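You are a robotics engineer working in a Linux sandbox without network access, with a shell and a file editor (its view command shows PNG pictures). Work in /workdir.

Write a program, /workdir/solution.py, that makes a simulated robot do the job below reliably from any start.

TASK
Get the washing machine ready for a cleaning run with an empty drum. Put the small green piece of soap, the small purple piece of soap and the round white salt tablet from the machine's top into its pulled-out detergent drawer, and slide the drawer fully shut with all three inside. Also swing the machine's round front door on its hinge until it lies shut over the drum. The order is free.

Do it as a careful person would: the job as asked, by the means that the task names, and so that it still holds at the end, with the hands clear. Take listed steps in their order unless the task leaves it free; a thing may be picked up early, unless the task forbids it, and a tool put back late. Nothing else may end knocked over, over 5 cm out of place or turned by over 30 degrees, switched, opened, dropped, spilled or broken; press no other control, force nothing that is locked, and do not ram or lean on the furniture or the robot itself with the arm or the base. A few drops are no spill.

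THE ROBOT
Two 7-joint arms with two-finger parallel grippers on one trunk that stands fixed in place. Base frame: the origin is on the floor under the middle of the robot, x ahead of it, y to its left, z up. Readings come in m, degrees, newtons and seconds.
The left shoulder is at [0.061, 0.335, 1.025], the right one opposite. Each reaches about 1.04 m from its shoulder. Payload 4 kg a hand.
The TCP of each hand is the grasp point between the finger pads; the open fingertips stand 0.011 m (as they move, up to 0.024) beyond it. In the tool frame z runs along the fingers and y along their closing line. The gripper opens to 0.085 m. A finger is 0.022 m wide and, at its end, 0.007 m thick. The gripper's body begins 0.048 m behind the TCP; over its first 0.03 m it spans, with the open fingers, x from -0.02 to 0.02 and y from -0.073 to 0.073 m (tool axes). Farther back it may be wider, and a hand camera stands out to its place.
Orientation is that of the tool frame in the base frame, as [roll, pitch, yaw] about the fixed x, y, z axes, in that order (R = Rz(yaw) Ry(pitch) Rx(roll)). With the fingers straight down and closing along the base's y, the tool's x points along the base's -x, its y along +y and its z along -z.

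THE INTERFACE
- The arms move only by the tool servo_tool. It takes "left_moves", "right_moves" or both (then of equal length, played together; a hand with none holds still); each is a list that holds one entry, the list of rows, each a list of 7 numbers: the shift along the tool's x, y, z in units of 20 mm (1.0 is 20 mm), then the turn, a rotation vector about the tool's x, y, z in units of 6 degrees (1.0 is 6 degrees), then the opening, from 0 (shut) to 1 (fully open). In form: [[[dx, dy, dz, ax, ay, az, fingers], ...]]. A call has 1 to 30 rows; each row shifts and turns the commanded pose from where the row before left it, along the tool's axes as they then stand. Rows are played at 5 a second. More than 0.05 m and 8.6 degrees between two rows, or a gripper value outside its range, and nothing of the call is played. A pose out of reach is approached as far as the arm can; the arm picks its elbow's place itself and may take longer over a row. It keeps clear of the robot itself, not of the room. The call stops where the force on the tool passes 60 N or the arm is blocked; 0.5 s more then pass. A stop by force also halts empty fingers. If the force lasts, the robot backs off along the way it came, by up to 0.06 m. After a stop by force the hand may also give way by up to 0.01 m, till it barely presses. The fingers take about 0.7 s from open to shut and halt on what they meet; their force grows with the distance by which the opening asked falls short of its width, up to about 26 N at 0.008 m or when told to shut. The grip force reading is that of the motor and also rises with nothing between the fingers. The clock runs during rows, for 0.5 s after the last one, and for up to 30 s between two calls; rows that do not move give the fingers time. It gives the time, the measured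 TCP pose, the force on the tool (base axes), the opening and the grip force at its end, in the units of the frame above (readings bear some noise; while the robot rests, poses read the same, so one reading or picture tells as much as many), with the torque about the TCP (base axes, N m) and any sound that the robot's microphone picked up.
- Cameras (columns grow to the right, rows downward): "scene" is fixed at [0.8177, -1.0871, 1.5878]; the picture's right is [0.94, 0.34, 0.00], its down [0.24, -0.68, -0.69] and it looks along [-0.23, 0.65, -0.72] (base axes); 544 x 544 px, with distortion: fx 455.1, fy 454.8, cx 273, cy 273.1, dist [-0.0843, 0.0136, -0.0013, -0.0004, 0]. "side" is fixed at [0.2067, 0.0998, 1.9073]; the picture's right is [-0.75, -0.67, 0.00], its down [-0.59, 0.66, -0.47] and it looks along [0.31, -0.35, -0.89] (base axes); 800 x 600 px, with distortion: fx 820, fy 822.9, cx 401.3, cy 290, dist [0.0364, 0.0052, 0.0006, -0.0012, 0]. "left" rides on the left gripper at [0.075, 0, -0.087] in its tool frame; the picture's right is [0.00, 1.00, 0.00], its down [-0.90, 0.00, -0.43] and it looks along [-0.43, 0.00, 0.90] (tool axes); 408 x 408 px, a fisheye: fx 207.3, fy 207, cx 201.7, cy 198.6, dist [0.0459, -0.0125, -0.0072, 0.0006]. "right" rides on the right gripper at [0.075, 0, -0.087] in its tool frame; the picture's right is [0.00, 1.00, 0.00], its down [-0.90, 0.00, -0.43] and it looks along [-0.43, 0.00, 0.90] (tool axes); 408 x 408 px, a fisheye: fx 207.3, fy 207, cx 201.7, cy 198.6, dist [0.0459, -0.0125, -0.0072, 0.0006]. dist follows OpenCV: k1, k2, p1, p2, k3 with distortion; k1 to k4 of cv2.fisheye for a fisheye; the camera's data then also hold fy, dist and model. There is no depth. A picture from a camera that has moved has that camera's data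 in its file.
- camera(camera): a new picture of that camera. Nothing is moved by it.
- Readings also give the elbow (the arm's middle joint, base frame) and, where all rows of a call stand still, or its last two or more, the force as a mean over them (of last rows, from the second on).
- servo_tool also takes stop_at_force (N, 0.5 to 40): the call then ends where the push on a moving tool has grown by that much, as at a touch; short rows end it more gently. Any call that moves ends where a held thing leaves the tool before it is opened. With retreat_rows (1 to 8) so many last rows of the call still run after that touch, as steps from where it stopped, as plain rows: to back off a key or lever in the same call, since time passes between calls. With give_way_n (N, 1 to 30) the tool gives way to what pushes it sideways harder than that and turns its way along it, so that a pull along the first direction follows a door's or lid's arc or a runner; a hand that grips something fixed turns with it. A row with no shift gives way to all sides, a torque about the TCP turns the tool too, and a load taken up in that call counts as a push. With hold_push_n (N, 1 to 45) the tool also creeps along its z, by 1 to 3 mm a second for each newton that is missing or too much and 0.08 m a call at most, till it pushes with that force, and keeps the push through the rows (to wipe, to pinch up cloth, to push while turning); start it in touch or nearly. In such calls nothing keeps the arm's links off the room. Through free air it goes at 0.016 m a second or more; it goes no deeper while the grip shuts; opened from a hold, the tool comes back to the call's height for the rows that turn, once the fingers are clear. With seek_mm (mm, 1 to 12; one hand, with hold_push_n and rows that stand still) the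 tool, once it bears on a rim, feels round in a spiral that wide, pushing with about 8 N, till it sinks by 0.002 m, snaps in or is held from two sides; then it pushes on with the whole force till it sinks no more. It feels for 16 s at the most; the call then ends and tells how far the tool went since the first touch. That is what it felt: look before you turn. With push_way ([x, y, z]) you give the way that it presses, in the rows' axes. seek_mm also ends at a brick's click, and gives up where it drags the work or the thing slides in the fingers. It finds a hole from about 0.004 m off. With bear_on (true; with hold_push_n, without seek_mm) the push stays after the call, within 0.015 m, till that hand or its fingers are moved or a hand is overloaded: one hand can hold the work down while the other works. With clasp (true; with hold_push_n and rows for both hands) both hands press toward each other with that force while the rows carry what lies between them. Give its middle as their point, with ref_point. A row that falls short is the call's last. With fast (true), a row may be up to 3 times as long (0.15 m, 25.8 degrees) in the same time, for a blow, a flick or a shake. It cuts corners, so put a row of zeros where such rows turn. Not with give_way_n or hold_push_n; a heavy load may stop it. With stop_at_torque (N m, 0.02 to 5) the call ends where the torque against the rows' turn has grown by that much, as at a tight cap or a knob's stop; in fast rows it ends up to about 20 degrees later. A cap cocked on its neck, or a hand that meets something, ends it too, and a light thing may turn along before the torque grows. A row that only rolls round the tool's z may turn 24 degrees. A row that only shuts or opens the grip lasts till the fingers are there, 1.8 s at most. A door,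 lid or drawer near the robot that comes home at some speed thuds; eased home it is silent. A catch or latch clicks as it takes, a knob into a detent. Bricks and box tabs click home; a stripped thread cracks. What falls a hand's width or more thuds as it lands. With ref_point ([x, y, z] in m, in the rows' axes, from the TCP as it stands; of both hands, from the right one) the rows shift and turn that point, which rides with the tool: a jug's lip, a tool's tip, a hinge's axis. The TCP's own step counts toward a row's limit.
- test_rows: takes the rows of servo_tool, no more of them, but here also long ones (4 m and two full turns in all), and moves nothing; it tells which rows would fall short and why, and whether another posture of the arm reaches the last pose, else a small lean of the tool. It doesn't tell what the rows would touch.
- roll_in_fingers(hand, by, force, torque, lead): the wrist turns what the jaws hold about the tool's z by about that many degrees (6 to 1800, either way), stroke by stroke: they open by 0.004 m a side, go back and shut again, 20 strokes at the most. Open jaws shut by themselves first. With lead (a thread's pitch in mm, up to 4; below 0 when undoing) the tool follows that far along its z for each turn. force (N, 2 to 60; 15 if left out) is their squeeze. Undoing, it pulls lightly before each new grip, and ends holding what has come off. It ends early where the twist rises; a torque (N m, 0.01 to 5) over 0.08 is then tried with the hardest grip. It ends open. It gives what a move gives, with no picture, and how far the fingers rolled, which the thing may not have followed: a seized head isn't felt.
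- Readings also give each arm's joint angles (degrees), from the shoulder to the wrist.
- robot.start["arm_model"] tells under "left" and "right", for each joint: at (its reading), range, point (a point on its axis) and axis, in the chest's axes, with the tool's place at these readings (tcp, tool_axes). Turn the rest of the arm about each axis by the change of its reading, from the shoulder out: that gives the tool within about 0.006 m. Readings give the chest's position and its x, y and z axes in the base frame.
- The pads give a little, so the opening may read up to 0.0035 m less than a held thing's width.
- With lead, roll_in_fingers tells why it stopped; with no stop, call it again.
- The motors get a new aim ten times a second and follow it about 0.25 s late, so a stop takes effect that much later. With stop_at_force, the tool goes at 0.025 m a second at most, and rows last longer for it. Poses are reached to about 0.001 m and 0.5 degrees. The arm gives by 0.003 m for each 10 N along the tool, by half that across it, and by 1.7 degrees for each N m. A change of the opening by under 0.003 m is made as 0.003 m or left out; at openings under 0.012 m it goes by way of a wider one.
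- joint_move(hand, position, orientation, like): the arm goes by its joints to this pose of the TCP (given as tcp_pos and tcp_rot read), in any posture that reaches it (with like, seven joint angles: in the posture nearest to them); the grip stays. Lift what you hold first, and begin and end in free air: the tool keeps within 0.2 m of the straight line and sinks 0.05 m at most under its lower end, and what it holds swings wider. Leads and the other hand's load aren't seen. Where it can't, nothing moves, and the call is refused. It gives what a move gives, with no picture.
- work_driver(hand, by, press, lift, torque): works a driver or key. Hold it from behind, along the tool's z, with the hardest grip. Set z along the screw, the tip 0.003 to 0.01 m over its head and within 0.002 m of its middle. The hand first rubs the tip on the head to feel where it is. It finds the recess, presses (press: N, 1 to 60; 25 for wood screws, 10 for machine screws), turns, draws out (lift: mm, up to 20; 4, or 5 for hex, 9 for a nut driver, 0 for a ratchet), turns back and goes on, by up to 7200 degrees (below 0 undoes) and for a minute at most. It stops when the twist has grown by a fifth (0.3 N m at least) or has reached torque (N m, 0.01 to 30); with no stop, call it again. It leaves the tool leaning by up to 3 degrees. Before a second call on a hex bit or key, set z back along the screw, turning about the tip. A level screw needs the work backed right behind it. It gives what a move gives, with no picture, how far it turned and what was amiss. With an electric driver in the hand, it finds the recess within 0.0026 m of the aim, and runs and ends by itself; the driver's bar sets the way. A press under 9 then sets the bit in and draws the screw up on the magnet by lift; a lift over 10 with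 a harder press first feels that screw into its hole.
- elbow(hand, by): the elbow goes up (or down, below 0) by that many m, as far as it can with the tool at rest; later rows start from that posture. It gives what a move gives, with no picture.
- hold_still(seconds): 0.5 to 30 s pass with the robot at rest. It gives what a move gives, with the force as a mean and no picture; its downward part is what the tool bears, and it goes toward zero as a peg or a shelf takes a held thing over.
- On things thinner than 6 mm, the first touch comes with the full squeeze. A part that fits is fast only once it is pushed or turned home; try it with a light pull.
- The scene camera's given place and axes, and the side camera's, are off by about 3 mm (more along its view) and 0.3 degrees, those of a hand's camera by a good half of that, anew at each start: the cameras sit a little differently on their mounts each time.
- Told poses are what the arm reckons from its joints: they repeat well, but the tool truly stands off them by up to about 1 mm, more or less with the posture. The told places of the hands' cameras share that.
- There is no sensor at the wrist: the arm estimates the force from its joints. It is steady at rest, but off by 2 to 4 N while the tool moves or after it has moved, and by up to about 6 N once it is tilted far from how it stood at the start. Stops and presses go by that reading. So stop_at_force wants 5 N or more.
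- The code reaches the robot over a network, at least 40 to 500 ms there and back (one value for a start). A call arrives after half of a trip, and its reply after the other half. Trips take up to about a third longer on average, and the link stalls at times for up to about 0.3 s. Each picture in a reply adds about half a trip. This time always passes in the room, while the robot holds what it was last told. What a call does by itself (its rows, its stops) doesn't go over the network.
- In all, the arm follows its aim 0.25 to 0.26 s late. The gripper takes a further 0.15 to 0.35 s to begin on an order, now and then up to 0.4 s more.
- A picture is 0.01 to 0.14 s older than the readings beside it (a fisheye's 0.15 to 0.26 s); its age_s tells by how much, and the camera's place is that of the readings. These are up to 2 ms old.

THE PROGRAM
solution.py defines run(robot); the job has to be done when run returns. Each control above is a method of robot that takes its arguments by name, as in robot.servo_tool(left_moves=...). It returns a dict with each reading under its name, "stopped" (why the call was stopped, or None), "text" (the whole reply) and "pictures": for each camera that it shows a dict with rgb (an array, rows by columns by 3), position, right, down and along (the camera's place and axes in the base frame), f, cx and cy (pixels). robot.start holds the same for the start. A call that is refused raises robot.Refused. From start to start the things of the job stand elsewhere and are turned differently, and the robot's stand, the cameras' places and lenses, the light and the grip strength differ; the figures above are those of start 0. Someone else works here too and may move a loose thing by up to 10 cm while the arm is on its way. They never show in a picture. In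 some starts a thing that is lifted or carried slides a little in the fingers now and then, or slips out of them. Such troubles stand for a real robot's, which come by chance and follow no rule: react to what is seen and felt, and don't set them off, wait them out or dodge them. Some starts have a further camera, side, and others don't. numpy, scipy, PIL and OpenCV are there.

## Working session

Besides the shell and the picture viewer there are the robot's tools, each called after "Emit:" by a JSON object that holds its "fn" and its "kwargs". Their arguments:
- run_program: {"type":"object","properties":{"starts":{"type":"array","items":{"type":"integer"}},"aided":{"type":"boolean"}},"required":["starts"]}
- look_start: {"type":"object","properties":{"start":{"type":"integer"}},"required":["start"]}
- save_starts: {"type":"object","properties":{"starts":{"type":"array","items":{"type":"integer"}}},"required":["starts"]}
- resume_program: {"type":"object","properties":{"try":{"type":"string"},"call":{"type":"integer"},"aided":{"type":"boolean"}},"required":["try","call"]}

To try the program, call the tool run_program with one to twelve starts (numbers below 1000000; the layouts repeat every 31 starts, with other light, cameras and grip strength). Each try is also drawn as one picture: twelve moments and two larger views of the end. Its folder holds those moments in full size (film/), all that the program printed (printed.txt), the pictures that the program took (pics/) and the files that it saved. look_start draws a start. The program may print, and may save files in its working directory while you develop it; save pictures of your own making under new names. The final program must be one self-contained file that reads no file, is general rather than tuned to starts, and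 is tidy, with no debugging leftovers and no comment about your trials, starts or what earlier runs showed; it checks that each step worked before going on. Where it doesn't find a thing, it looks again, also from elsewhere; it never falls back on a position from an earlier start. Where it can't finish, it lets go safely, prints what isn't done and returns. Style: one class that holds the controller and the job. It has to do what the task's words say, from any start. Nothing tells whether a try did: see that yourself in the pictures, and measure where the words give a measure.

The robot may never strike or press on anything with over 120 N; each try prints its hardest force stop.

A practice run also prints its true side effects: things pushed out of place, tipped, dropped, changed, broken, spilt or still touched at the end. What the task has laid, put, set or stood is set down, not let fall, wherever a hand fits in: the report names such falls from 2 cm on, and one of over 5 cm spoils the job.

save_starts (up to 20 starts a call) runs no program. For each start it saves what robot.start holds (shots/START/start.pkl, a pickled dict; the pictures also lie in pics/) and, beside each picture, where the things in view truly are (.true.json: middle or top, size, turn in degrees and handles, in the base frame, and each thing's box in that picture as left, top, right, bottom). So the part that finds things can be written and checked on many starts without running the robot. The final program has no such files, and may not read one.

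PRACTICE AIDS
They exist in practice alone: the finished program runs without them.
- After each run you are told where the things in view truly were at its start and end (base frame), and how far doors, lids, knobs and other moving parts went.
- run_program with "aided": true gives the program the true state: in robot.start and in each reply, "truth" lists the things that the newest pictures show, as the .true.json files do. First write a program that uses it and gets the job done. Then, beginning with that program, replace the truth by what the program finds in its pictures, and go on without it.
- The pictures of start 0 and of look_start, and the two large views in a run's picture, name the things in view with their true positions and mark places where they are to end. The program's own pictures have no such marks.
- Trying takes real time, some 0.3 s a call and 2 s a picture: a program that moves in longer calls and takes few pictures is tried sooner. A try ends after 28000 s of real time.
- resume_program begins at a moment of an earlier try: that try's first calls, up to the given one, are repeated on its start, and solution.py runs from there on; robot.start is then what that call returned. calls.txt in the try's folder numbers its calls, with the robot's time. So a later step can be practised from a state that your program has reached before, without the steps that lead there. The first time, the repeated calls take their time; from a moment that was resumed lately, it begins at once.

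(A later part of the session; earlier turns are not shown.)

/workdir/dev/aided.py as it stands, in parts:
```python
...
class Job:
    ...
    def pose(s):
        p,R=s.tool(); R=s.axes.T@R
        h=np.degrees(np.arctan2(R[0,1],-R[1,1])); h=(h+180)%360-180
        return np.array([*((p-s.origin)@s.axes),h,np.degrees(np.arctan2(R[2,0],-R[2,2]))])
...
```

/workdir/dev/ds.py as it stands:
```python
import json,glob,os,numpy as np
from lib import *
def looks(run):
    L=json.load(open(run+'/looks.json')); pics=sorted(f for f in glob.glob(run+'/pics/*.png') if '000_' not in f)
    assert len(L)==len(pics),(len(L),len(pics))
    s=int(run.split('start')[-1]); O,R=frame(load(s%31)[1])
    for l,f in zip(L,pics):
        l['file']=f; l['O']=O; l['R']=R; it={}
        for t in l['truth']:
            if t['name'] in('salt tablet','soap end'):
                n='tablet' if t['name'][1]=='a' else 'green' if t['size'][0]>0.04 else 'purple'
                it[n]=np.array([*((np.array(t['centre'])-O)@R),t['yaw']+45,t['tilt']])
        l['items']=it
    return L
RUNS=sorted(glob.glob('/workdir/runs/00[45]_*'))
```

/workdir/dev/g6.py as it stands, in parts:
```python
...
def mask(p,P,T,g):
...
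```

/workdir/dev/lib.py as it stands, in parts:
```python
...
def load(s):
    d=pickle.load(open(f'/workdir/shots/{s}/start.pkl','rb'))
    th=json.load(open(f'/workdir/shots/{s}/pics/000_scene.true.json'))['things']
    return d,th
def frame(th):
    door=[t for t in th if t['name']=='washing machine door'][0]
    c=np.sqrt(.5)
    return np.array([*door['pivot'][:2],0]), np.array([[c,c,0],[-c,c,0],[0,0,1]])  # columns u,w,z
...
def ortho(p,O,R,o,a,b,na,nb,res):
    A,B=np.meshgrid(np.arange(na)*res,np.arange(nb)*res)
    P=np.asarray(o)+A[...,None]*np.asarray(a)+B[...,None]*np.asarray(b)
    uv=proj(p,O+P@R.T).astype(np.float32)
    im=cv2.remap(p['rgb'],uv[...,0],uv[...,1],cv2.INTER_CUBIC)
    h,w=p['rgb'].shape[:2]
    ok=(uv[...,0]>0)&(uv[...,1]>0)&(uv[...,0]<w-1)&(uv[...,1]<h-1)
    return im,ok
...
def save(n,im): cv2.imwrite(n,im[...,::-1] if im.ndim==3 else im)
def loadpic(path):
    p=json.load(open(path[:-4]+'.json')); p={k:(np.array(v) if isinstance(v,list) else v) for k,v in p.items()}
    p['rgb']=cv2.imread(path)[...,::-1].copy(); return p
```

```bash
cd /workdir/dev; cat > kin.py <<'E'
from lib import *
from scipy.spatial.transform import Rotation as Ro
from scipy.optimize import least_squares
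M=load(0)[0]['arm_model']['right']; CH=np.array([0,0,1.025]); LO,HI=np.array(M['range']).T
PT=np.array(M['point']); AX=np.array(M['axis']); AX/=np.linalg.norm(AX,axis=1,keepdims=True)
def att(h,t): return Ro.from_euler('ZY',[h,-t],degrees=True).as_matrix()@np.diag([1.,-1,-1])
T0=np.array(M['tool_axes']).T
def fk(q):
    R=np.eye(3); t=np.zeros(3); pts=[]; ax=[]
    for p,a,d in zip(PT,AX,np.radians(np.array(q)-M['at'])):
        pts.append(R@p+t+CH); ax.append(R@a); r=Ro.from_rotvec(a*d).as_matrix(); t=R@(p-r@p)+t; R=R@r
    return R@M['tcp']+t+CH,R@T0,np.array(pts),np.array(ax)
def err(q,P,T):
    p,R,pts,ax=fk(q); return np.r_[P-p,0.3*Ro.from_matrix(T@R.T).as_rotvec()],np.vstack([np.cross(ax,p-pts).T,0.3*ax.T])
def track(q,P,T,n=6):
    q=np.array(q,float)
    for _ in range(n):
        e,J=err(q,P,T); q=q+np.degrees(J.T@np.linalg.solve(J@J.T+1e-5*np.eye(6),e))
    return q
def near(like,P,T):
    like=np.array(like,float)
    return least_squares(lambda q:np.r_[err(q,P,T)[0]*1000,(q-like)/60],like,bounds=(LO,HI)).x
def swivel(q):
    pts=fk(q)[2]; S,E,W=pts[1],pts[3],pts[5]
    a=W-S; a/=np.linalg.norm(a); up=np.array([0,0,1])-a*a[2]; up/=np.linalg.norm(up); left=np.cross(up,a); e=E-S
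    return np.degrees(np.arctan2(e@left,e@up))
def at_swivel(sw,like,P,T):
    like=np.array(like,float)
    return least_squares(lambda q:np.r_[err(q,P,T)[0]*1000,(swivel(q)-sw),(q-like)/600],like,bounds=(LO,HI)).x
E
cat > k1.py <<'E'
from kin import *
np.set_printoptions(suppress=True,precision=2,linewidth=220)
fr=[frame(load(s)[1]) for s in range(31)]
S=np.array([(np.array([0.061,-0.335,1.025])-O)@R for O,R in fr]); 
u,i=np.unique(S.round(2),axis=0,return_index=True); print(u,i)
for s in i:
    O,R=fr[s]; print('start',s,S[s])
    for name,pose,sw in(('home',[0.10,-0.02,1.10,55,25],10),('pre',[0.12,-0.22,0.80,-100,0],45),('near',[0.11,-0.32,0.78,-135,-12],45),('near',[0.11,-0.32,0.60,-135,-12],45),('end',[0.32,-0.04,0.595,-90,-30],35)):
        q=at_swivel(sw,[20,30,40,110,-30,45,pose[3]-10 if pose[3]>0 else -85],O+R@pose[:3],R@att(*pose[3:])); print('  ',name,q.round(),(fk(q)[2][3]-O)@R,(fk(q)[2][5]-O)@R)
E
python k1.py
```

```text
[[-0.28 -0.37  1.02]
 [-0.24 -0.42  1.02]
 [-0.23 -0.47  1.02]
 [-0.23 -0.42  1.02]
 [-0.23 -0.32  1.02]
 [-0.19 -0.37  1.02]
 [-0.18 -0.42  1.02]
 [-0.18 -0.37  1.02]] [ 0  3 27  1 15  8  4  2]
start 0 [-0.28 -0.37  1.02]
   home [ 20.  13.  35.  89. -20.  58.  30.] [-0.24 -0.28  1.43] [ 0.03 -0.13  1.38]
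   pre [ 14.  52.  63. 109. -56.  58. -70.] [-0.11 -0.09  1.28] [ 0.12 -0.22  1.11]
   near [ -2.  51.  65. 125. -79.  56. -63.] [-0.04 -0.15  1.29] [ 0.06 -0.37  1.08]
   near [ -11.   75.   45.  122. -112.   53.  -41.] [ 0.05 -0.15  1.13] [ 0.06 -0.37  0.9 ]
   end [-15.  85.  35.  56. -82.  61. -63.] [ 0.08 -0.17  1.06] [ 0.32 -0.19  0.86]
start 3 [-0.24 -0.42  1.02]
   home [ 31.  13.  36.  90. -15.  56.  19.] [-0.21 -0.33  1.43] [ 0.03 -0.13  1.38]
   pre [ 25.  50.  65. 114. -57.  56. -76.] [-0.12 -0.12  1.29] [ 0.12 -0.22  1.11]
   near [ 10.  49.  67. 134. -83.  53. -64.] [-0.05 -0.16  1.29] [ 0.06 -0.37  1.08]
   near [  -1.   76.   44.  130. -121.   55.  -40.] [ 0.06 -0.14  1.12] [ 0.06 -0.37  0.9 ]
   end [ -7.  82.  35.  65. -87.  57. -60.] [ 0.09 -0.17  1.08] [ 0.32 -0.19  0.86]
start 27 [-0.23 -0.47  1.02]
   home [ 27.  18.  27.  82. -13.  57.  12.] [-0.19 -0.35  1.43] [ 0.03 -0.13  1.38]
   pre [ 28.  52.  63. 108. -56.  58. -85.] [-0.13 -0.15  1.28] [ 0.12 -0.22  1.11]
   near [ 18.  50.  67. 131. -83.  52. -74.] [-0.08 -0.18  1.29] [ 0.06 -0.37  1.08]
   near [   8.   75.   45.  128. -121.   53.  -50.] [ 0.01 -0.15  1.13] [ 0.06 -0.37  0.9 ]
   end [ -4.  84.  35.  59. -85.  56. -68.] [ 0.08 -0.2   1.07] [ 0.32 -0.19  0.86]
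start 1 [-0.23 -0.42  1.02]
   home [ 31.  13.  36.  90. -15.  56.  18.] [-0.21 -0.33  1.43] [ 0.03 -0.13  1.38]
   pre [ 25.  50.  65. 114. -57.  56. -76.] [-0.12 -0.12  1.29] [ 0.12 -0.22  1.11]
   near [ 10.  49.  67. 134. -83.  53. -64.] [-0.05 -0.16  1.29] [ 0.06 -0.37  1.08]
   near [  -1.   76.   44.  130. -122.   55.  -40.] [ 0.06 -0.14  1.12] [ 0.06 -0.37  0.9 ]
   end [ -7.  82.  35.  65. -87.  57. -60.] [ 0.09 -0.17  1.08] [ 0.32 -0.19  0.86]
start 15 [-0.23 -0.32  1.02]
   home [ 67.   6.  85. 101. -20.  57.  34.] [-0.25 -0.27  1.44] [ 0.03 -0.13  1.38]
   pre [ 14.  49.  67. 121. -59.  54. -57.] [-0.07 -0.05  1.3 ] [ 0.12 -0.22  1.11]
   near [ -9.  49.  68. 134. -81.  56. -47.] [ 0.03 -0.14  1.3 ] [ 0.06 -0.37  1.08]
   near [ -20.   76.   44.  130. -118.   57.  -23.] [ 0.13 -0.15  1.12] [ 0.06 -0.37  0.9 ]
   end [-14.  80.  35.  74. -87.  60. -47.] [ 0.12 -0.12  1.09] [ 0.32 -0.19  0.86]
start 8 [-0.19 -0.37  1.02]
   home [ 84.   6.  89. 101. -14.  55.  20.] [-0.21 -0.32  1.44] [ 0.03 -0.13  1.38]
   pre [ 26.  47.  69. 126. -60.  52. -63.] [-0.08 -0.08  1.31] [ 0.12 -0.22  1.11]
   near [  3.  48.  70. 143. -86.  54. -46.] [ 0.03 -0.14  1.3 ] [ 0.06 -0.37  1.08]
   near [ -10.   79.   42.  139. -128.   63.  -21.] [ 0.15 -0.14  1.1 ] [ 0.06 -0.37  0.9 ]
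   end [ -6.  78.  35.  82. -94.  58. -44.] [ 0.14 -0.12  1.11] [ 0.32 -0.19  0.86]
start 4 [-0.18 -0.42  1.02]
   home [ 51.   9.  51.  95. -12.  55.  12.] [-0.19 -0.35  1.44] [ 0.03 -0.13  1.38]
   pre [ 32.  48.  68. 122. -59.  54. -74.] [-0.11 -0.11  1.3 ] [ 0.12 -0.22  1.11]
   near [ 14.  48.  70. 143. -87.  52. -57.] [-0.02 -0.16  1.3 ] [ 0.06 -0.37  1.08]
   near [   1.   78.   43.  138. -130.   61.  -32.] [ 0.1  -0.13  1.11] [ 0.06 -0.37  0.9 ]
   end [ -2.  79.  35.  78. -94.  56. -51.] [ 0.12 -0.15  1.1 ] [ 0.32 -0.19  0.86]
start 2 [-0.18 -0.37  1.02]
   home [ 84.   6.  89. 101. -14.  55.  19.] [-0.21 -0.33  1.44] [ 0.03 -0.13  1.38]
   pre [ 26.  47.  69. 126. -60.  52. -64.] [-0.08 -0.08  1.31] [ 0.12 -0.22  1.11]
   near [  3.  48.  70. 144. -86.  54. -46.] [ 0.03 -0.14  1.3 ] [ 0.06 -0.37  1.08]
   near [ -10.   79.   42.  139. -128.   63.  -21.] [ 0.15 -0.14  1.1 ] [ 0.06 -0.37  0.9 ]
   end [ -6.  78.  35.  82. -94.  58. -44.] [ 0.14 -0.12  1.11] [ 0.32 -0.19  0.86]
```

```bash
cd /workdir/dev; cat > k2.py <<'E'
from kin import *
np.set_printoptions(suppress=True,precision=2,linewidth=220)
R=frame(load(0)[1])[1]
def on(angle,off):
    a=np.radians(angle); d=np.array([np.cos(a),-np.sin(a)]); n=np.array([-np.sin(a),-np.cos(a)])
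    lean=np.interp(angle,[15,55],[30,0]); h=np.interp(angle,[0,90],[-90,-160])
    tipp=np.array([*(0.32*d+off*n),0.595]); T=att(h,-lean)
    return np.array([*(tipp-T@[-0.011,0,0.024]),h,-lean])
def run(q,O,poses):
    out=[]
    for a,b in zip(poses,poses[1:]):
        for p in np.linspace(a,b,6)[1:]:
            q=track(q,O+R@p[:3],R@att(*p[3:]),3); out.append(q)
    return np.array(out)
for su,sw in((-.28,-.37),(-.23,-.47),(-.23,-.42),(-.23,-.32),(-.18,-.42),(-.18,-.37),(-.18,-.32),(-.13,-.42),(-.28,-.47)):
    O=np.array([0.061,-0.335,0])-R@[su,sw,0]
    pre=np.array([0.16,-0.20,0.86,-100,0]); q=near([15,45,62,110,-52,58,-78],O+R@pre[:3],R@att(*pre[3:]))
    a=on(60,0.05); top=a+[0,0,0.12,0,0]
    Q=run(q,O,[pre,top,a]+[on(x,0.015) for x in np.arange(60,-1,-10)]+[on(0,0.07),np.array([0.25,-0.16,0.80,-90,-10])])
    E=np.array([(fk(q)[2][3]-O)@R for q in Q]); S=[round(swivel(q)) for q in Q[4::5]]
    print(su,sw,q.round(),'sw',round(swivel(q)),S,'q4max',Q[:,3].max().round(),'q6min',Q[:,5].min().round(),'q5',Q[:,4].min().round(),'el',E.min(0),E.max(0))
E
python k2.py
```

```text
-0.28 -0.37 [ 12.  47.  63.  98. -46.  65. -80.] sw 43 [45, 44, 45, 44, 41, 38, 35, 35, 36, 36, 44] q4max 118.0 q6min 43.0 q5 -90.0 el [-0.1  -0.18  1.08] [ 0.09 -0.11  1.3 ]
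-0.23 -0.47 [ 26.  48.  64.  98. -47.  66. -93.] sw 44 [45, 44, 45, 45, 43, 41, 39, 39, 40, 40, 47] q4max 122.0 q6min 44.0 q5 -99.0 el [-0.12 -0.2   1.07] [ 0.09 -0.13  1.3 ]
-0.23 -0.42 [ 23.  45.  65. 103. -46.  63. -86.] sw 43 [44, 43, 43, 43, 41, 39, 37, 37, 38, 38, 45] q4max 125.0 q6min 43.0 q5 -99.0 el [-0.1  -0.18  1.09] [ 0.1  -0.12  1.31]
-0.23 -0.32 [ 13.  41.  66. 110. -45.  59. -72.] sw 40 [41, 41, 40, 40, 38, 35, 33, 32, 33, 33, 40] q4max 128.0 q6min 40.0 q5 -99.0 el [-0.06 -0.15  1.11] [ 0.14 -0.08  1.33]
-0.18 -0.42 [ 30.  42.  67. 111. -46.  59. -87.] sw 41 [41, 43, 42, 42, 42, 41, 40, 39, 39, 40, 46] q4max 134.0 q6min 42.0 q5 -106.0 el [-0.09 -0.15  1.11] [ 0.13 -0.1   1.33]
-0.18 -0.37 [ 26.  39.  68. 116. -45.  57. -80.] sw 39 [40, 43, 40, 40, 40, 38, 37, 36, 36, 37, 43] q4max 136.0 q6min 41.0 q5 -109.0 el [-0.07 -0.14  1.12] [ 0.15 -0.09  1.34]
-0.18 -0.32 [ 20.  37.  68. 119. -44.  54. -72.] sw 37 [38, 42, 39, 38, 37, 35, 34, 32, 32, 33, 39] q4max 137.0 q6min 39.0 q5 -110.0 el [-0.05 -0.13  1.13] [ 0.18 -0.08  1.35]
-0.13 -0.42 [ 38.  39.  70. 119. -45.  56. -88.] sw 39 [39, 45, 43, 43, 44, 44, 43, 42, 42, 43, 47] q4max 142.0 q6min 41.0 q5 -115.0 el [-0.08 -0.15  1.11] [ 0.15 -0.08  1.34]
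-0.28 -0.47 [ 19.  51.  62.  89. -48.  70. -93.] sw 46 [47, 46, 47, 47, 44, 41, 38, 38, 40, 39, 47] q4max 113.0 q6min 46.0 q5 -92.0 el [-0.13 -0.23  1.04] [ 0.06 -0.15  1.28]
```

```bash
cd /workdir/dev; cat > t1.py <<'E'
from ds import *
from g6 import mask,att
from scipy import ndimage as ni
import pickle,os
np.set_printoptions(suppress=True,precision=3,linewidth=220)
def cases():
    out=[]
    for r in RUNS:
        for l in looks(r):
            if l['cam']!='right': continue
            t=l['tag'].split()[0]
            if t not in('survey1','survey2','survey3','hover','drawer','staged'): continue
            p=loadpic(l['file']); q=np.array(l['pose']); O,R=l['O'],l['R']
            m=mask(p,O+R@q[:3],R@att(*q[3:]),l['gap']); yy,xx=np.mgrid[:408,:408]
            free=(m==0)&(np.hypot(xx-p['cx'],yy-p['cy'])<1.13*p['f'])
            p2=dict(p,rgb=np.dstack([free*255]*3).astype(np.uint8))
            for where,lo,hi,z in(('top',(-0.095,0.0),(0.54,0.58),.85),('drawer',(-0.065,-0.15),(0.15,0.04),.72)):
                if where=='drawer' and t!='drawer': continue
                res=0.0015; n=((np.array(hi)-lo)/res).astype(int)
                im,ok=ortho(p,O,R,[*lo,z+0.016],[1,0,0],[0,1,0],*n,res); ok&=ortho(p2,O,R,[*lo,z+0.016],[1,0,0],[0,1,0],*n,res)[0][...,0]>250
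                c=l['items'].get('tablet'); c=c if c is not None and abs(c[2]-z)<0.03 else None
                out.append(dict(run=r[-7:],tag=l['tag'],where=where,im=im,ok=ok,lo=np.array(lo),z=z,c=c,cam=(p['position']-O)@R,items=l['items']))
    return out
if not os.path.exists('cases.pkl'): pickle.dump(cases(),open('cases.pkl','wb'))
C=pickle.load(open('cases.pkl','rb'))
def score(c,ri=0.009,ro=0.0165,sat=0.08,low=8,sil=0.0,sig=0.8):
    res=0.0015; g=np.log(c['im'].astype(np.float32)+8); ok=c['ok']
    ch=ni.gaussian_filter(g[...,1]-0.5*(g[...,0]+g[...,2]),2); ch-=np.median(ch[ok]) if ok.any() else 0
    L=ni.gaussian_filter(g.mean(2),sig); L[~ok]=np.nan
    h,w=L.shape; X,Y=np.meshgrid(np.arange(w,dtype=np.float32),np.arange(h,dtype=np.float32))
    k=0.016/(c['cam'][2]-c['z']); sx=((c['cam'][0]-c['lo'][0])/res-X)*k; sy=((c['cam'][1]-c['lo'][1])/res-Y)*k
    S=[]
    at=lambda r,a:cv2.remap(L,(X+r*np.cos(a)).astype(np.float32),(Y+r*np.sin(a)).astype(np.float32),cv2.INTER_LINEAR,borderValue=np.nan)
    for a in np.arange(16)*np.pi/8:
        i=at(ri/res,a); o=at(ro/res,a)
        if sil: o=np.fmin(o,at(ro/res+np.maximum(0,sx*np.cos(a)+sy*np.sin(a)),a))
        S.append(np.tanh(np.nan_to_num(i-o)/sat))
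    S=np.sort(S,0); s=S[:low].mean(0)*0.5+0.5*S.mean(0)
    s[abs(ch)>0.09]=0; s[~ok]=0
    U=c['lo'][0]+X*res; W=c['lo'][1]+Y*res
    lo,hi=((-0.076,0.022),(0.52,0.56)) if c['where']=='top' else((-0.032,-0.118),(0.116,0.02))
    s[(U<lo[0])|(U>hi[0])|(W<lo[1])|(W>hi[1])]=0
    return ni.gaussian_filter(s,0.7),U,W
def ev(show=False,**k):
    T=[];F=[]
    for c in C:
        s,U,W=score(c,**k)
        if c['c'] is not None:
            d=np.hypot(U-c['c'][0],W-c['c'][1])
            if c['ok'][d<0.017].all():
                i=np.argmax(np.where(d<0.012,s,-9)); T.append((s.flat[i],d.flat[i],c['run'],c['tag'],c['where']))
            s[d<0.025]=0
        i=s.argmax(); F.append((s.flat[i],c['run'],c['tag'],c['where'],round(float(U.flat[i]),3),round(float(W.flat[i]),3)))
    T.sort(); F.sort(reverse=True)
    print(k,len(T),'true',np.percentile([t[0] for t in T],[0,2,5,10,25,50]),'false',np.percentile([f[0] for f in F],[100,99,98,95,90,50]),'err',np.percentile([t[1]*1000 for t in T],[50,90,100]))
    if show:
        for t in T[:14]: print(t)
        for f in F[:14]: print(f)
if __name__=='__main__':
    ev(True); ev(sil=1); ev(sil=1,low=5); ev(sil=1,sat=0.04); ev(sil=1,sat=0.15); ev(sil=1,ri=0.0105,ro=0.016); ev(sil=1,ri=0.007,ro=0.018)
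E
time python t1.py
```

```text
{} 81 true [0.449 0.555 0.644 0.673 0.817 0.93 ] false [0.953 0.904 0.795 0.712 0.674 0.524] err [ 2.895  5.574 11.02 ]
(np.float32(0.44907463), np.float64(0.0017037117635466071), '_start4', 'drawer', 'drawer')
(np.float32(0.5536496), np.float64(0.003471222904930892), 'start12', 'drawer', 'drawer')
(np.float32(0.5551668), np.float64(0.002875291908144521), 'start12', 'drawer', 'drawer')
(np.float32(0.63768244), np.float64(0.0020473075350320846), 'start11', 'hover purple', 'top')
(np.float32(0.64404655), np.float64(0.0027896879855170654), 'start13', 'drawer', 'drawer')
(np.float32(0.66608727), np.float64(0.003227898354626722), 'start14', 'drawer', 'drawer')
(np.float32(0.6685159), np.float64(0.003398183761109812), 'start28', 'hover tablet', 'top')
(np.float32(0.6712555), np.float64(0.0026053519772153933), '_start6', 'hover tablet', 'top')
(np.float32(0.6729115), np.float64(0.003227898354626722), 'start14', 'drawer', 'drawer')
(np.float32(0.6904438), np.float64(0.000288162258758644), '_start4', 'drawer', 'drawer')
(np.float32(0.69918615), np.float64(0.0030524867511468106), 'start19', 'hover tablet', 'top')
(np.float32(0.7199203), np.float64(0.004287436039694189), 'start13', 'drawer', 'drawer')
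(np.float32(0.7495822), np.float64(0.0019576919040579068), 'start29', 'hover tablet', 'top')
(np.float32(0.75308794), np.float64(0.004287436039694189), 'start13', 'drawer', 'drawer')
(np.float32(0.9528021), '_start6', 'staged purple', 'top', -0.027, 0.425)
(np.float32(0.9502232), 'start13', 'staged green', 'top', 0.514, 0.238)
(np.float32(0.92106354), '_start4', 'staged purple', 'top', 0.515, 0.238)
(np.float32(0.81158966), 'start12', 'hover tablet', 'top', 0.253, 0.025)
(np.float32(0.79564625), 'start13', 'staged purple', 'top', 0.183, 0.552)
(np.float32(0.7938765), '_start6', 'staged green', 'top', 0.508, 0.238)
(np.float32(0.7730429), 'start11', 'hover green', 'top', 0.19, 0.06)
(np.float32(0.7539761), '_start6', 'survey3', 'top', 0.5, 0.534)
(np.float32(0.73501515), '_start8', 'survey3', 'top', 0.498, 0.537)
(np.float32(0.73200125), 'start29', 'survey3', 'top', 0.498, 0.531)
(np.float32(0.7264172), '_start6', 'hover purple', 'top', 0.194, 0.058)
(np.float32(0.70894766), '_start6', 'hover tablet', 'top', 0.196, 0.058)
(np.float32(0.7081459), 'start19', 'hover purple', 'top', 0.194, 0.057)
(np.float32(0.6996063), 'start19', 'survey3', 'top', 0.5, 0.535)
{'sil': 1} 81 true [0.452 0.555 0.645 0.678 0.817 0.939] false [0.953 0.91  0.83  0.785 0.742 0.625] err [ 2.875  6.062 11.02 ]
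{'sil': 1, 'low': 5} 81 true [0.362 0.449 0.578 0.622 0.758 0.922] false [0.936 0.876 0.772 0.702 0.645 0.504] err [ 2.884  6.062 11.02 ]
{'sil': 1, 'sat': 0.04} 81 true [0.594 0.681 0.814 0.861 0.937 0.988] false [0.992 0.96  0.933 0.869 0.835 0.711] err [ 2.884  5.948 11.02 ]
{'sil': 1, 'sat': 0.15} 81 true [0.323 0.405 0.477 0.494 0.629 0.795] false [0.861 0.811 0.708 0.684 0.651 0.545] err [ 3.031  6.062 11.02 ]
{'sil': 1, 'ri': 0.0105, 'ro': 0.016} 81 true [0.072 0.145 0.362 0.469 0.662 0.836] false [0.89  0.811 0.758 0.727 0.695 0.589] err [ 2.835  6.062 11.02 ]
{'sil': 1, 'ri': 0.007, 'ro': 0.018} 81 true [0.516 0.619 0.71  0.768 0.87  0.96 ] false [0.985 0.972 0.909 0.854 0.805 0.675] err [ 3.342  6.687 11.02 ]
real	1m19.235s
user	1m26.455s
sys	0m12.962s
```

```bash
cd /workdir/dev; cat > t2.py <<'E'
from t1 import *
import t1
def score(c,r=0.0138,eps=0.008,kt=1.0,sig=1.0,flat=0.0,low=0,inc=1.5,sil=1,neg=1):
    res=0.0015; g=np.log(c['im'].astype(np.float32)+8); ok=c['ok']
    ch=ni.gaussian_filter(g[...,1]-0.5*(g[...,0]+g[...,2]),2); ch-=np.median(ch[ok]) if ok.any() else 0
    L=g.mean(2); ok2=ni.minimum_filter(ok,3)
    gx=ni.gaussian_filter(L,sig,order=(0,1))*ok2; gy=ni.gaussian_filter(L,sig,order=(1,0))*ok2
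    n=np.sqrt(gx*gx+gy*gy+eps*eps); gx/=n; gy/=n
    h,w=L.shape; X,Y=np.meshgrid(np.arange(w,dtype=np.float32),np.arange(h,dtype=np.float32))
    k=0.016/(c['cam'][2]-c['z']); sx=((c['cam'][0]-c['lo'][0])/res-X)*k; sy=((c['cam'][1]-c['lo'][1])/res-Y)*k
    S=[]
    for a in np.arange(16)*np.pi/8:
        ca,sa=np.float32(np.cos(a)),np.float32(np.sin(a))
        gr=-(gx*ca+gy*sa); gt=gx*sa-gy*ca; e=gr*abs(gr)*np.where(gr<0,neg,1).astype(np.float32)-kt*gt*gt
        v=cv2.remap(e,X+r/res*ca,Y+r/res*sa,cv2.INTER_LINEAR)
        if sil: v=np.where(sx*ca+sy*sa>0,np.maximum(v,cv2.remap(e,(X+r/res*ca+sx).astype(np.float32),(Y+r/res*sa+sy).astype(np.float32),cv2.INTER_LINEAR)),v)
        S.append(v)
    s=np.mean(S,0)
    if low: s=0.5*s+0.5*np.sort(S,0)[:low].mean(0)
    if flat: s-=flat*ni.uniform_filter(gx*gx+gy*gy,7)
    s[abs(ch)>0.09]=0; s[~ok]=0
    U=c['lo'][0]+X*res; W=c['lo'][1]+Y*res
    lo,hi=((-0.076,0.022),(0.52,0.56)) if c['where']=='top' else((-0.032,-0.118),(0.116,0.02))
    s[(U<lo[0])|(U>hi[0])|(W<lo[1])|(W>hi[1])]=0
    c['steep']=np.hypot(sx,sy)*res<0.016*inc
    s[~c['steep']]=0
    return s,U,W
def ev(show=False,**k):
    T=[];F=[]
    for c in C:
        if c['where']=='top' and 'tablet' not in c['items']: continue
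        s,U,W=score(c,**k)
        if c['c'] is not None:
            d=np.hypot(U-c['c'][0],W-c['c'][1])
            if (c['ok']&c['steep'])[d<0.017].all():
                i=np.argmax(np.where(d<0.012,s,-9)); T.append((round(float(s.flat[i]),2),round(float(d.flat[i]),4),c['run'],c['tag'],c['where']))
            s[d<0.025]=0
        i=s.argmax(); F.append((round(float(s.flat[i]),2),c['run'],c['tag'],c['where'],round(float(U.flat[i]),3),round(float(W.flat[i]),3)))
    T.sort(); F.sort(reverse=True)
    print(k,len(T),'true',np.percentile([t[0] for t in T],[0,2,5,10,25,50]),'false',np.percentile([f[0] for f in F],[100,99,98,95,90,50]),'err',np.percentile([t[1]*1000 for t in T],[50,90,100]),flush=True)
    if show:
        for t in T[:10]: print(t)
        for f in F[:10]: print(f)
if __name__=='__main__':
    ev(True); ev(sil=0); ev(eps=0.004); ev(eps=0.016); ev(kt=2); ev(flat=0.3); ev(low=6); ev(sig=1.4); ev(r=0.013); ev(r=0.0146); ev(neg=0)
E
time python t2.py
```

```text
{} 78 true [0.07  0.116 0.177 0.234 0.292 0.45 ] false [0.66  0.61  0.6   0.582 0.57  0.48 ] err [ 3.55  6.93 11.  ]
(0.07, 0.007, '_start4', 'drawer', 'drawer')
(0.1, 0.005, 'start12', 'drawer', 'drawer')
(0.13, 0.0049, 'start11', 'hover purple', 'top')
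(0.16, 0.002, 'start11', 'hover tablet', 'top')
(0.18, 0.0103, 'start12', 'drawer', 'drawer')
(0.2, 0.005, '_start4', 'drawer', 'drawer')
(0.22, 0.002, '_start4', 'hover tablet', 'top')
(0.22, 0.0063, 'start27', 'hover tablet', 'top')
(0.24, 0.004, '_start1', 'hover tablet', 'top')
(0.25, 0.0055, 'start13', 'drawer', 'drawer')
(0.66, 'start11', 'hover green', 'top', 0.19, 0.06)
(0.62, '_start8', 'drawer', 'top', 0.204, 0.034)
(0.61, 'start12', 'drawer', 'top', 0.153, 0.033)
(0.61, '_start6', 'drawer', 'top', 0.201, 0.034)
(0.6, 'start29', 'survey1', 'top', 0.514, 0.155)
(0.6, 'start14', 'drawer', 'top', 0.204, 0.034)
(0.6, '_start8', 'drawer', 'top', 0.199, 0.034)
(0.6, '_start2', 'drawer', 'top', 0.204, 0.033)
(0.59, 'start27', 'drawer', 'top', 0.199, 0.034)
(0.59, '_start6', 'drawer', 'top', 0.201, 0.032)
{'sil': 0} 78 true [0.    0.055 0.126 0.217 0.29  0.44 ] false [0.65  0.58  0.57  0.55  0.534 0.42 ] err [3.4 6.3 8.3]
{'eps': 0.004} 78 true [-0.04   0.048  0.139  0.207  0.292  0.445] false [0.74  0.722 0.66  0.63  0.61  0.52 ] err [ 3.25  7.   10.3 ]
{'eps': 0.016} 78 true [0.17  0.195 0.208 0.26  0.32  0.44 ] false [0.58 0.55 0.55 0.54 0.53 0.45] err [ 3.65  6.93 11.7 ]
{'kt': 2} 78 true [-0.14 -0.1  -0.03  0.02  0.11  0.27] false [0.57  0.538 0.53  0.51  0.484 0.37 ] err [ 3.7  7.  11. ]
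{'flat': 0.3} 78 true [-0.1   -0.017  0.054  0.12   0.2    0.355] false [0.6   0.558 0.53  0.52  0.5   0.39 ] err [3.2  6.16 8.3 ]
{'low': 6} 78 true [-0.23  -0.21  -0.148 -0.103  0.013  0.18 ] false [0.51  0.457 0.404 0.38  0.36  0.27 ] err [ 3.65  7.6  11.3 ]
{'sig': 1.4} 78 true [0.08  0.147 0.18  0.244 0.34  0.535] false [0.65  0.628 0.62  0.602 0.59  0.49 ] err [ 3.65  7.66 11.7 ]
{'r': 0.013} 78 true [0.1   0.179 0.29  0.408 0.557 0.705] false [0.68  0.618 0.61  0.59  0.58  0.47 ] err [3.25 6.13 8.2 ]
{'r': 0.0146} 78 true [-0.04   0.02   0.06   0.07   0.168  0.29 ] false [0.64  0.628 0.62  0.6   0.59  0.47 ] err [ 5.3  10.66 11.9 ]
{'neg': 0} 78 true [0.2   0.216 0.32  0.347 0.405 0.51 ] false [0.66  0.61  0.607 0.59  0.57  0.49 ] err [ 3.55  6.33 10.3 ]
real	1m2.344s
user	1m16.180s
sys	0m7.627s
```

```bash
cd /workdir/dev; cat > t3.py <<'E'
from t2 import *
for k in (dict(r=0.0125),dict(r=0.012),dict(r=0.0115),dict(r=0.011),dict(r=0.012,sil=0),dict(r=0.012,sil=0,low=6),dict(r=0.012,sil=0,flat=0.3),dict(r=0.012,sil=0,sig=1.4)): ev(**k)
ev(True,r=0.012,sil=0)
ims=[]
for r in RUNS:
    for l in looks(r):
        if l['tag']=='hover tablet':
            c=l['items']['tablet']; p=loadpic(l['file'])
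            im,ok=ortho(p,l['O'],l['R'],[c[0]-0.025,c[1]+0.025,c[2]+0.008],[1,0,0],[0,-1,0],250,250,0.0002)
            im=cv2.normalize(im,None,0,255,cv2.NORM_MINMAX); cv2.circle(im,(125,125),67,(255,0,0),1); ims.append(im)
save('m.png',np.vstack([np.hstack(ims[i:i+5]) for i in(0,5,10)]))
E
time python t3.py
```

```text
{'r': 0.0125} 78 true [0.18  0.278 0.437 0.48  0.663 0.73 ] false [0.65  0.628 0.617 0.6   0.584 0.46 ] err [3.15 5.69 8.3 ]
{'r': 0.012} 78 true [0.31  0.395 0.557 0.597 0.702 0.78 ] false [0.65  0.63  0.62  0.61  0.594 0.45 ] err [3.2 5.6 8.3]
{'r': 0.0115} 78 true [0.47  0.552 0.587 0.64  0.715 0.82 ] false [0.65  0.628 0.62  0.61  0.59  0.45 ] err [3.3  6.33 8.3 ]
{'r': 0.011} 78 true [0.52  0.567 0.599 0.647 0.75  0.82 ] false [0.64 0.62 0.62 0.6  0.59 0.45] err [ 3.3   6.33 11.4 ]
{'r': 0.012, 'sil': 0} 78 true [0.31  0.385 0.549 0.587 0.685 0.77 ] false [0.6   0.588 0.567 0.532 0.48  0.38 ] err [2.95 5.43 7.8 ]
{'r': 0.012, 'sil': 0, 'low': 6} 78 true [-0.05   0.082  0.287  0.377  0.54   0.635] false [0.45  0.417 0.39  0.35  0.3   0.19 ] err [3.25 5.53 7.8 ]
{'r': 0.012, 'sil': 0, 'flat': 0.3} 78 true [0.21  0.281 0.428 0.49  0.58  0.68 ] false [0.5   0.48  0.467 0.44  0.41  0.31 ] err [2.95 5.36 7.8 ]
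{'r': 0.012, 'sil': 0, 'sig': 1.4} 78 true [0.3   0.442 0.562 0.617 0.7   0.775] false [0.66  0.628 0.59  0.57  0.52  0.42 ] err [3.2  5.77 7.8 ]
{'r': 0.012, 'sil': 0} 78 true [0.31  0.385 0.549 0.587 0.685 0.77 ] false [0.6   0.588 0.567 0.532 0.48  0.38 ] err [2.95 5.43 7.8 ]
(0.31, 0.0017, '_start4', 'drawer', 'drawer')
(0.38, 0.0029, 'start12', 'drawer', 'drawer')
(0.39, 0.0032, 'start12', 'drawer', 'drawer')
(0.54, 0.0017, 'start12', 'drawer', 'drawer')
(0.55, 0.0003, '_start4', 'drawer', 'drawer')
(0.56, 0.0025, 'start14', 'drawer', 'drawer')
(0.57, 0.002, 'start11', 'hover purple', 'top')
(0.58, 0.0043, 'start13', 'drawer', 'drawer')
(0.59, 0.0061, 'start28', 'drawer', 'top')
(0.62, 0.0025, 'start14', 'drawer', 'drawer')
(0.6, 'start11', 'hover green', 'top', 0.19, 0.06)
(0.6, '_start6', 'hover purple', 'top', 0.192, 0.06)
(0.59, 'start19', 'hover purple', 'top', 0.192, 0.057)
(0.58, 'start12', 'hover tablet', 'top', 0.252, 0.027)
(0.57, '_start8', 'drawer', 'drawer', 0.073, -0.085)
(0.56, '_start6', 'hover tablet', 'top', 0.196, 0.058)
(0.56, '_start6', 'hover green', 'top', 0.194, 0.057)
(0.54, 'start29', 'survey1', 'top', 0.513, 0.156)
(0.54, 'start13', 'hover purple', 'top', 0.196, 0.062)
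(0.54, 'start13', 'hover green', 'top', 0.204, 0.058)
real	0m45.442s
user	0m54.545s
sys	0m5.077s
```

View /workdir/dev/m.png

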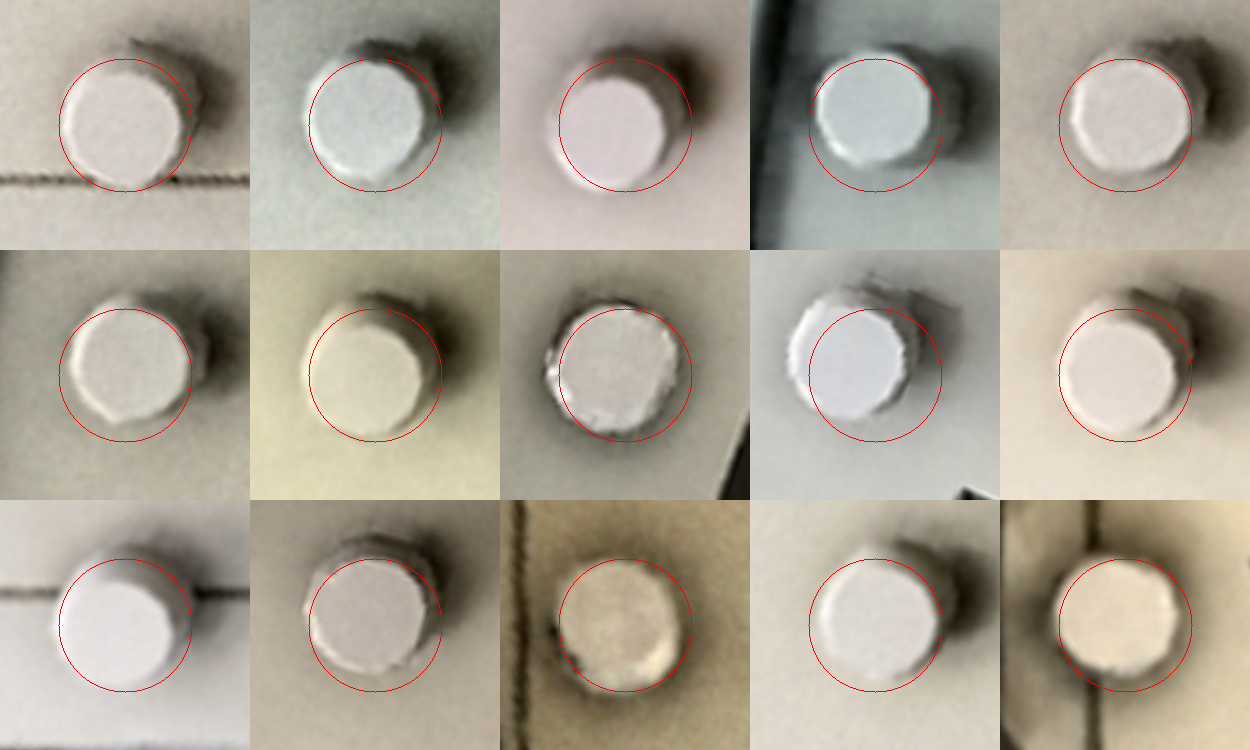

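```bash
cd /workdir/dev; cat > t4.py <<'E'
from t2 import *
cand=[]
for c in C:
    if c['where']=='top' and 'tablet' not in c['items']: continue
    s,U,W=score(c,r=0.0113,sil=0)
    pk=(s==ni.maximum_filter(s,15))&(s>0.35)
    for j,i in zip(*np.nonzero(pk)):
        d=np.hypot(U[j,i]-c['c'][0],W[j,i]-c['c'][1]) if c['c'] is not None else 1
        if 0.012<d<0.025: continue
        im=cv2.getRectSubPix(c['im'],(49,49),(float(i),float(j))); ok=cv2.getRectSubPix(c['ok'].astype(np.uint8),(49,49),(float(i),float(j)))>0
        cand.append(dict(true=d<0.012,s=float(s[j,i]),im=im,ok=ok,tag=c['tag'],run=c['run'],where=c['where'],u=U[j,i],w=W[j,i],cam=c['cam'],z=c['z']))
pickle.dump(cand,open('cand.pkl','wb'))
T=sorted([c for c in cand if c['true']],key=lambda c:c['s']); F=sorted([c for c in cand if not c['true']],key=lambda c:-c['s']); print(len(T),len(F))
def tile(c):
    im=cv2.resize(c['im'][::-1],(130,130),interpolation=cv2.INTER_CUBIC); cv2.putText(im,'%.2f %s'%(c['s'],c['tag'][:7]),(0,10),0,0.35,(255,0,0),1); return im
ims=[tile(c) for c in T[:36]+F[:72]]
save('m.png',np.vstack([np.hstack(ims[i:i+12]) for i in range(0,108,12)]))
E
time python t4.py
```

```text
89 277
real	0m8.036s
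user	0m7.721s
sys	0m1.193s
```

View /workdir/dev/m.png

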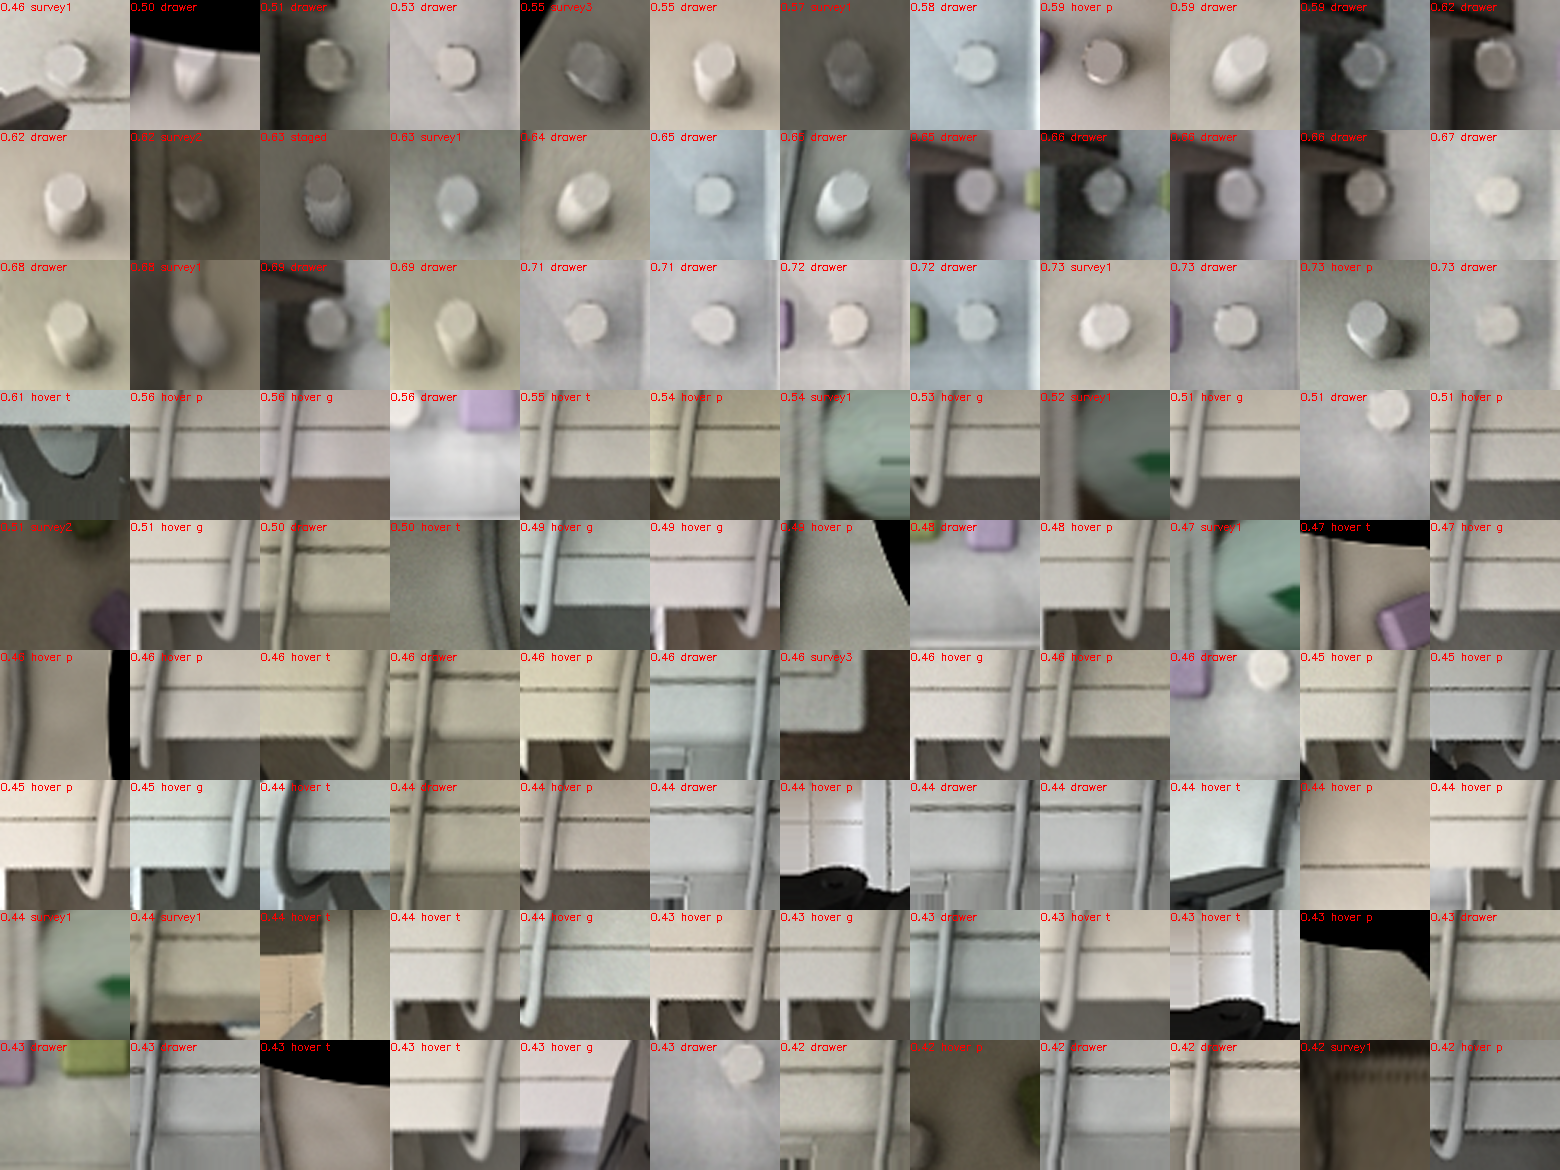

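```bash
cd /workdir/dev; cat > t5.py <<'E'
from t1 import *
res=0.0015
def ring(r,n=24):
    k=np.zeros((2,41,41),np.float32)
    return k
def score(c,r=0.0118,ro=0.021,eps=0.008,kt=1.0,sig=1.0,flat=0.0,wo=0.5,hp=0,inc=1.5,low=0):
    g=np.log(c['im'].astype(np.float32)+8); ok=c['ok']
    ch=ni.gaussian_filter(g[...,1]-0.5*(g[...,0]+g[...,2]),2); ch-=np.median(ch[ok]) if ok.any() else 0
    L=g.mean(2); ok2=ni.minimum_filter(ok,3)
    if hp: L=L-ni.gaussian_filter(L*ok,hp)/(ni.gaussian_filter(ok*np.float32(1),hp)+1e-3)
    gx=ni.gaussian_filter(L,sig,order=(0,1))*ok2; gy=ni.gaussian_filter(L,sig,order=(1,0))*ok2
    n=np.sqrt(gx*gx+gy*gy+eps*eps); gx/=n; gy/=n
    h,w=L.shape; X,Y=np.meshgrid(np.arange(w,dtype=np.float32),np.arange(h,dtype=np.float32))
    k=0.016/(c['cam'][2]-c['z']); sx=((c['cam'][0]-c['lo'][0])/res-X)*k; sy=((c['cam'][1]-c['lo'][1])/res-Y)*k
    S=[];S2=[]
    for a in np.arange(16)*np.pi/8:
        ca,sa=np.float32(np.cos(a)),np.float32(np.sin(a))
        gr=-(gx*ca+gy*sa); gt=gx*sa-gy*ca
        S.append(cv2.remap(gr*abs(gr)-kt*gt*gt,X+r/res*ca,Y+r/res*sa,cv2.INTER_LINEAR))
        S2.append(cv2.remap(gr,X+ro/res*ca,Y+ro/res*sa,cv2.INTER_LINEAR))
    s=np.mean(S,0)-wo*np.mean(S2,0)
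    if low: s+=0.5*np.sort(S,0)[:low].mean(0)
    if flat: s-=flat*ni.uniform_filter(gx*gx+gy*gy,7)
    s[abs(ch)>0.09]=0; s[~ok]=0
    U=c['lo'][0]+X*res; W=c['lo'][1]+Y*res
    lo,hi=((-0.076,0.022),(0.52,0.56)) if c['where']=='top' else((-0.032,-0.118),(0.116,0.02))
    s[(U<lo[0])|(U>hi[0])|(W<lo[1])|(W>hi[1])]=0
    c['steep']=np.hypot(sx,sy)*res<0.016*inc
    s[~c['steep']]=0
    return s,U,W
import t2; t2.score=score; ev=t2.ev
if __name__=='__main__':
  for k in (dict(),dict(wo=0.3),dict(wo=0.8),dict(wo=0,hp=4),dict(hp=4),dict(wo=0,hp=2.5),dict(ro=0.024),dict(ro=0.018),dict(flat=0.3),dict(sig=1.3),dict(eps=0.004),dict(eps=0.012),dict(kt=0.5),dict(r=0.0112)): ev(**k)
  ev(True)
E
time python t5.py
```

```text
{} 78 true [0.54  0.607 0.699 0.737 0.873 1.025] false [0.78 0.64 0.63 0.59 0.56 0.43] err [3.   5.53 8.2 ]
{'wo': 0.3} 78 true [0.47  0.582 0.647 0.67  0.792 0.925] false [0.71  0.608 0.59  0.55  0.5   0.38 ] err [2.95 5.43 7.8 ]
{'wo': 0.8} 78 true [0.62  0.689 0.77  0.817 0.988 1.21 ] false [0.89  0.74  0.734 0.7   0.66  0.52 ] err [ 3.15  6.33 11.6 ]
{'wo': 0, 'hp': 4} 78 true [0.38  0.39  0.4   0.447 0.61  0.72 ] false [0.62  0.57  0.547 0.512 0.464 0.3  ] err [ 3.1   5.53 11.2 ]
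{'hp': 4} 78 true [0.42  0.489 0.645 0.69  0.78  0.995] false [0.77  0.765 0.73  0.65  0.594 0.39 ] err [ 3.    5.33 11.2 ]
{'wo': 0, 'hp': 2.5} 78 true [0.25  0.292 0.348 0.387 0.525 0.635] false [0.56  0.488 0.48  0.45  0.41  0.29 ] err [ 3.   5.3 10.8]
{'ro': 0.024} 78 true [0.59  0.731 0.749 0.774 0.893 1.03 ] false [0.67  0.64  0.637 0.6   0.544 0.42 ] err [3.1  5.89 7.8 ]
{'ro': 0.018} 78 true [0.56  0.582 0.639 0.68  0.775 1.005] false [0.64  0.608 0.59  0.552 0.51  0.4  ] err [ 3.2   6.63 11.2 ]
{'flat': 0.3} 78 true [0.44  0.488 0.579 0.617 0.74  0.95 ] false [0.63  0.558 0.55  0.5   0.46  0.34 ] err [2.8  5.43 7.8 ]
{'sig': 1.3} 78 true [0.56  0.629 0.727 0.767 0.913 1.03 ] false [0.84  0.71  0.7   0.66  0.604 0.45 ] err [3.05 5.46 9.2 ]
{'eps': 0.004} 78 true [0.58  0.642 0.74  0.774 0.905 1.09 ] false [0.84  0.69  0.677 0.62  0.58  0.44 ] err [2.95 5.53 8.2 ]
{'eps': 0.012} 78 true [0.5   0.591 0.667 0.7   0.835 0.975] false [0.73  0.61  0.6   0.572 0.534 0.42 ] err [ 3.15  6.33 11.1 ]
{'kt': 0.5} 78 true [0.65  0.703 0.79  0.81  0.95  1.085] false [0.86  0.71  0.69  0.67  0.624 0.52 ] err [ 3.1   5.81 11.1 ]
{'r': 0.0112} 78 true [0.58  0.66  0.68  0.734 0.875 1.04 ] false [0.79 0.62 0.61 0.58 0.54 0.41] err [ 3.25  6.02 11.4 ]
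{} 78 true [0.54  0.607 0.699 0.737 0.873 1.025] false [0.78 0.64 0.63 0.59 0.56 0.43] err [3.   5.53 8.2 ]
(0.54, 0.0017, '_start4', 'drawer', 'drawer')
(0.58, 0.003, '_start8', 'survey1', 'top')
(0.63, 0.0029, 'start12', 'drawer', 'drawer')
(0.69, 0.0071, 'start28', 'drawer', 'top')
(0.7, 0.0017, 'start12', 'drawer', 'drawer')
(0.71, 0.0032, 'start12', 'drawer', 'drawer')
(0.72, 0.0003, '_start4', 'drawer', 'drawer')
(0.73, 0.0031, 'start12', 'drawer', 'top')
(0.74, 0.0011, 'start14', 'drawer', 'drawer')
(0.75, 0.0021, 'start19', 'drawer', 'top')
(0.78, 'start12', 'hover tablet', 'top', 0.252, 0.027)
(0.67, '_start6', 'hover tablet', 'top', 0.194, 0.058)
(0.64, '_start8', 'hover green', 'top', 0.149, 0.062)
(0.64, '_start6', 'hover purple', 'top', 0.194, 0.06)
(0.63, 'start27', 'hover purple', 'top', 0.192, 0.058)
(0.63, 'start11', 'hover green', 'top', 0.19, 0.06)
(0.62, 'start13', 'hover purple', 'top', 0.197, 0.062)
(0.61, 'start13', 'hover green', 'top', 0.155, 0.06)
(0.61, 'start12', 'hover green', 'top', 0.148, 0.063)
(0.61, '_start6', 'hover green', 'top', 0.194, 0.057)
real	2m24.485s
user	2m26.664s
sys	0m18.762s
```

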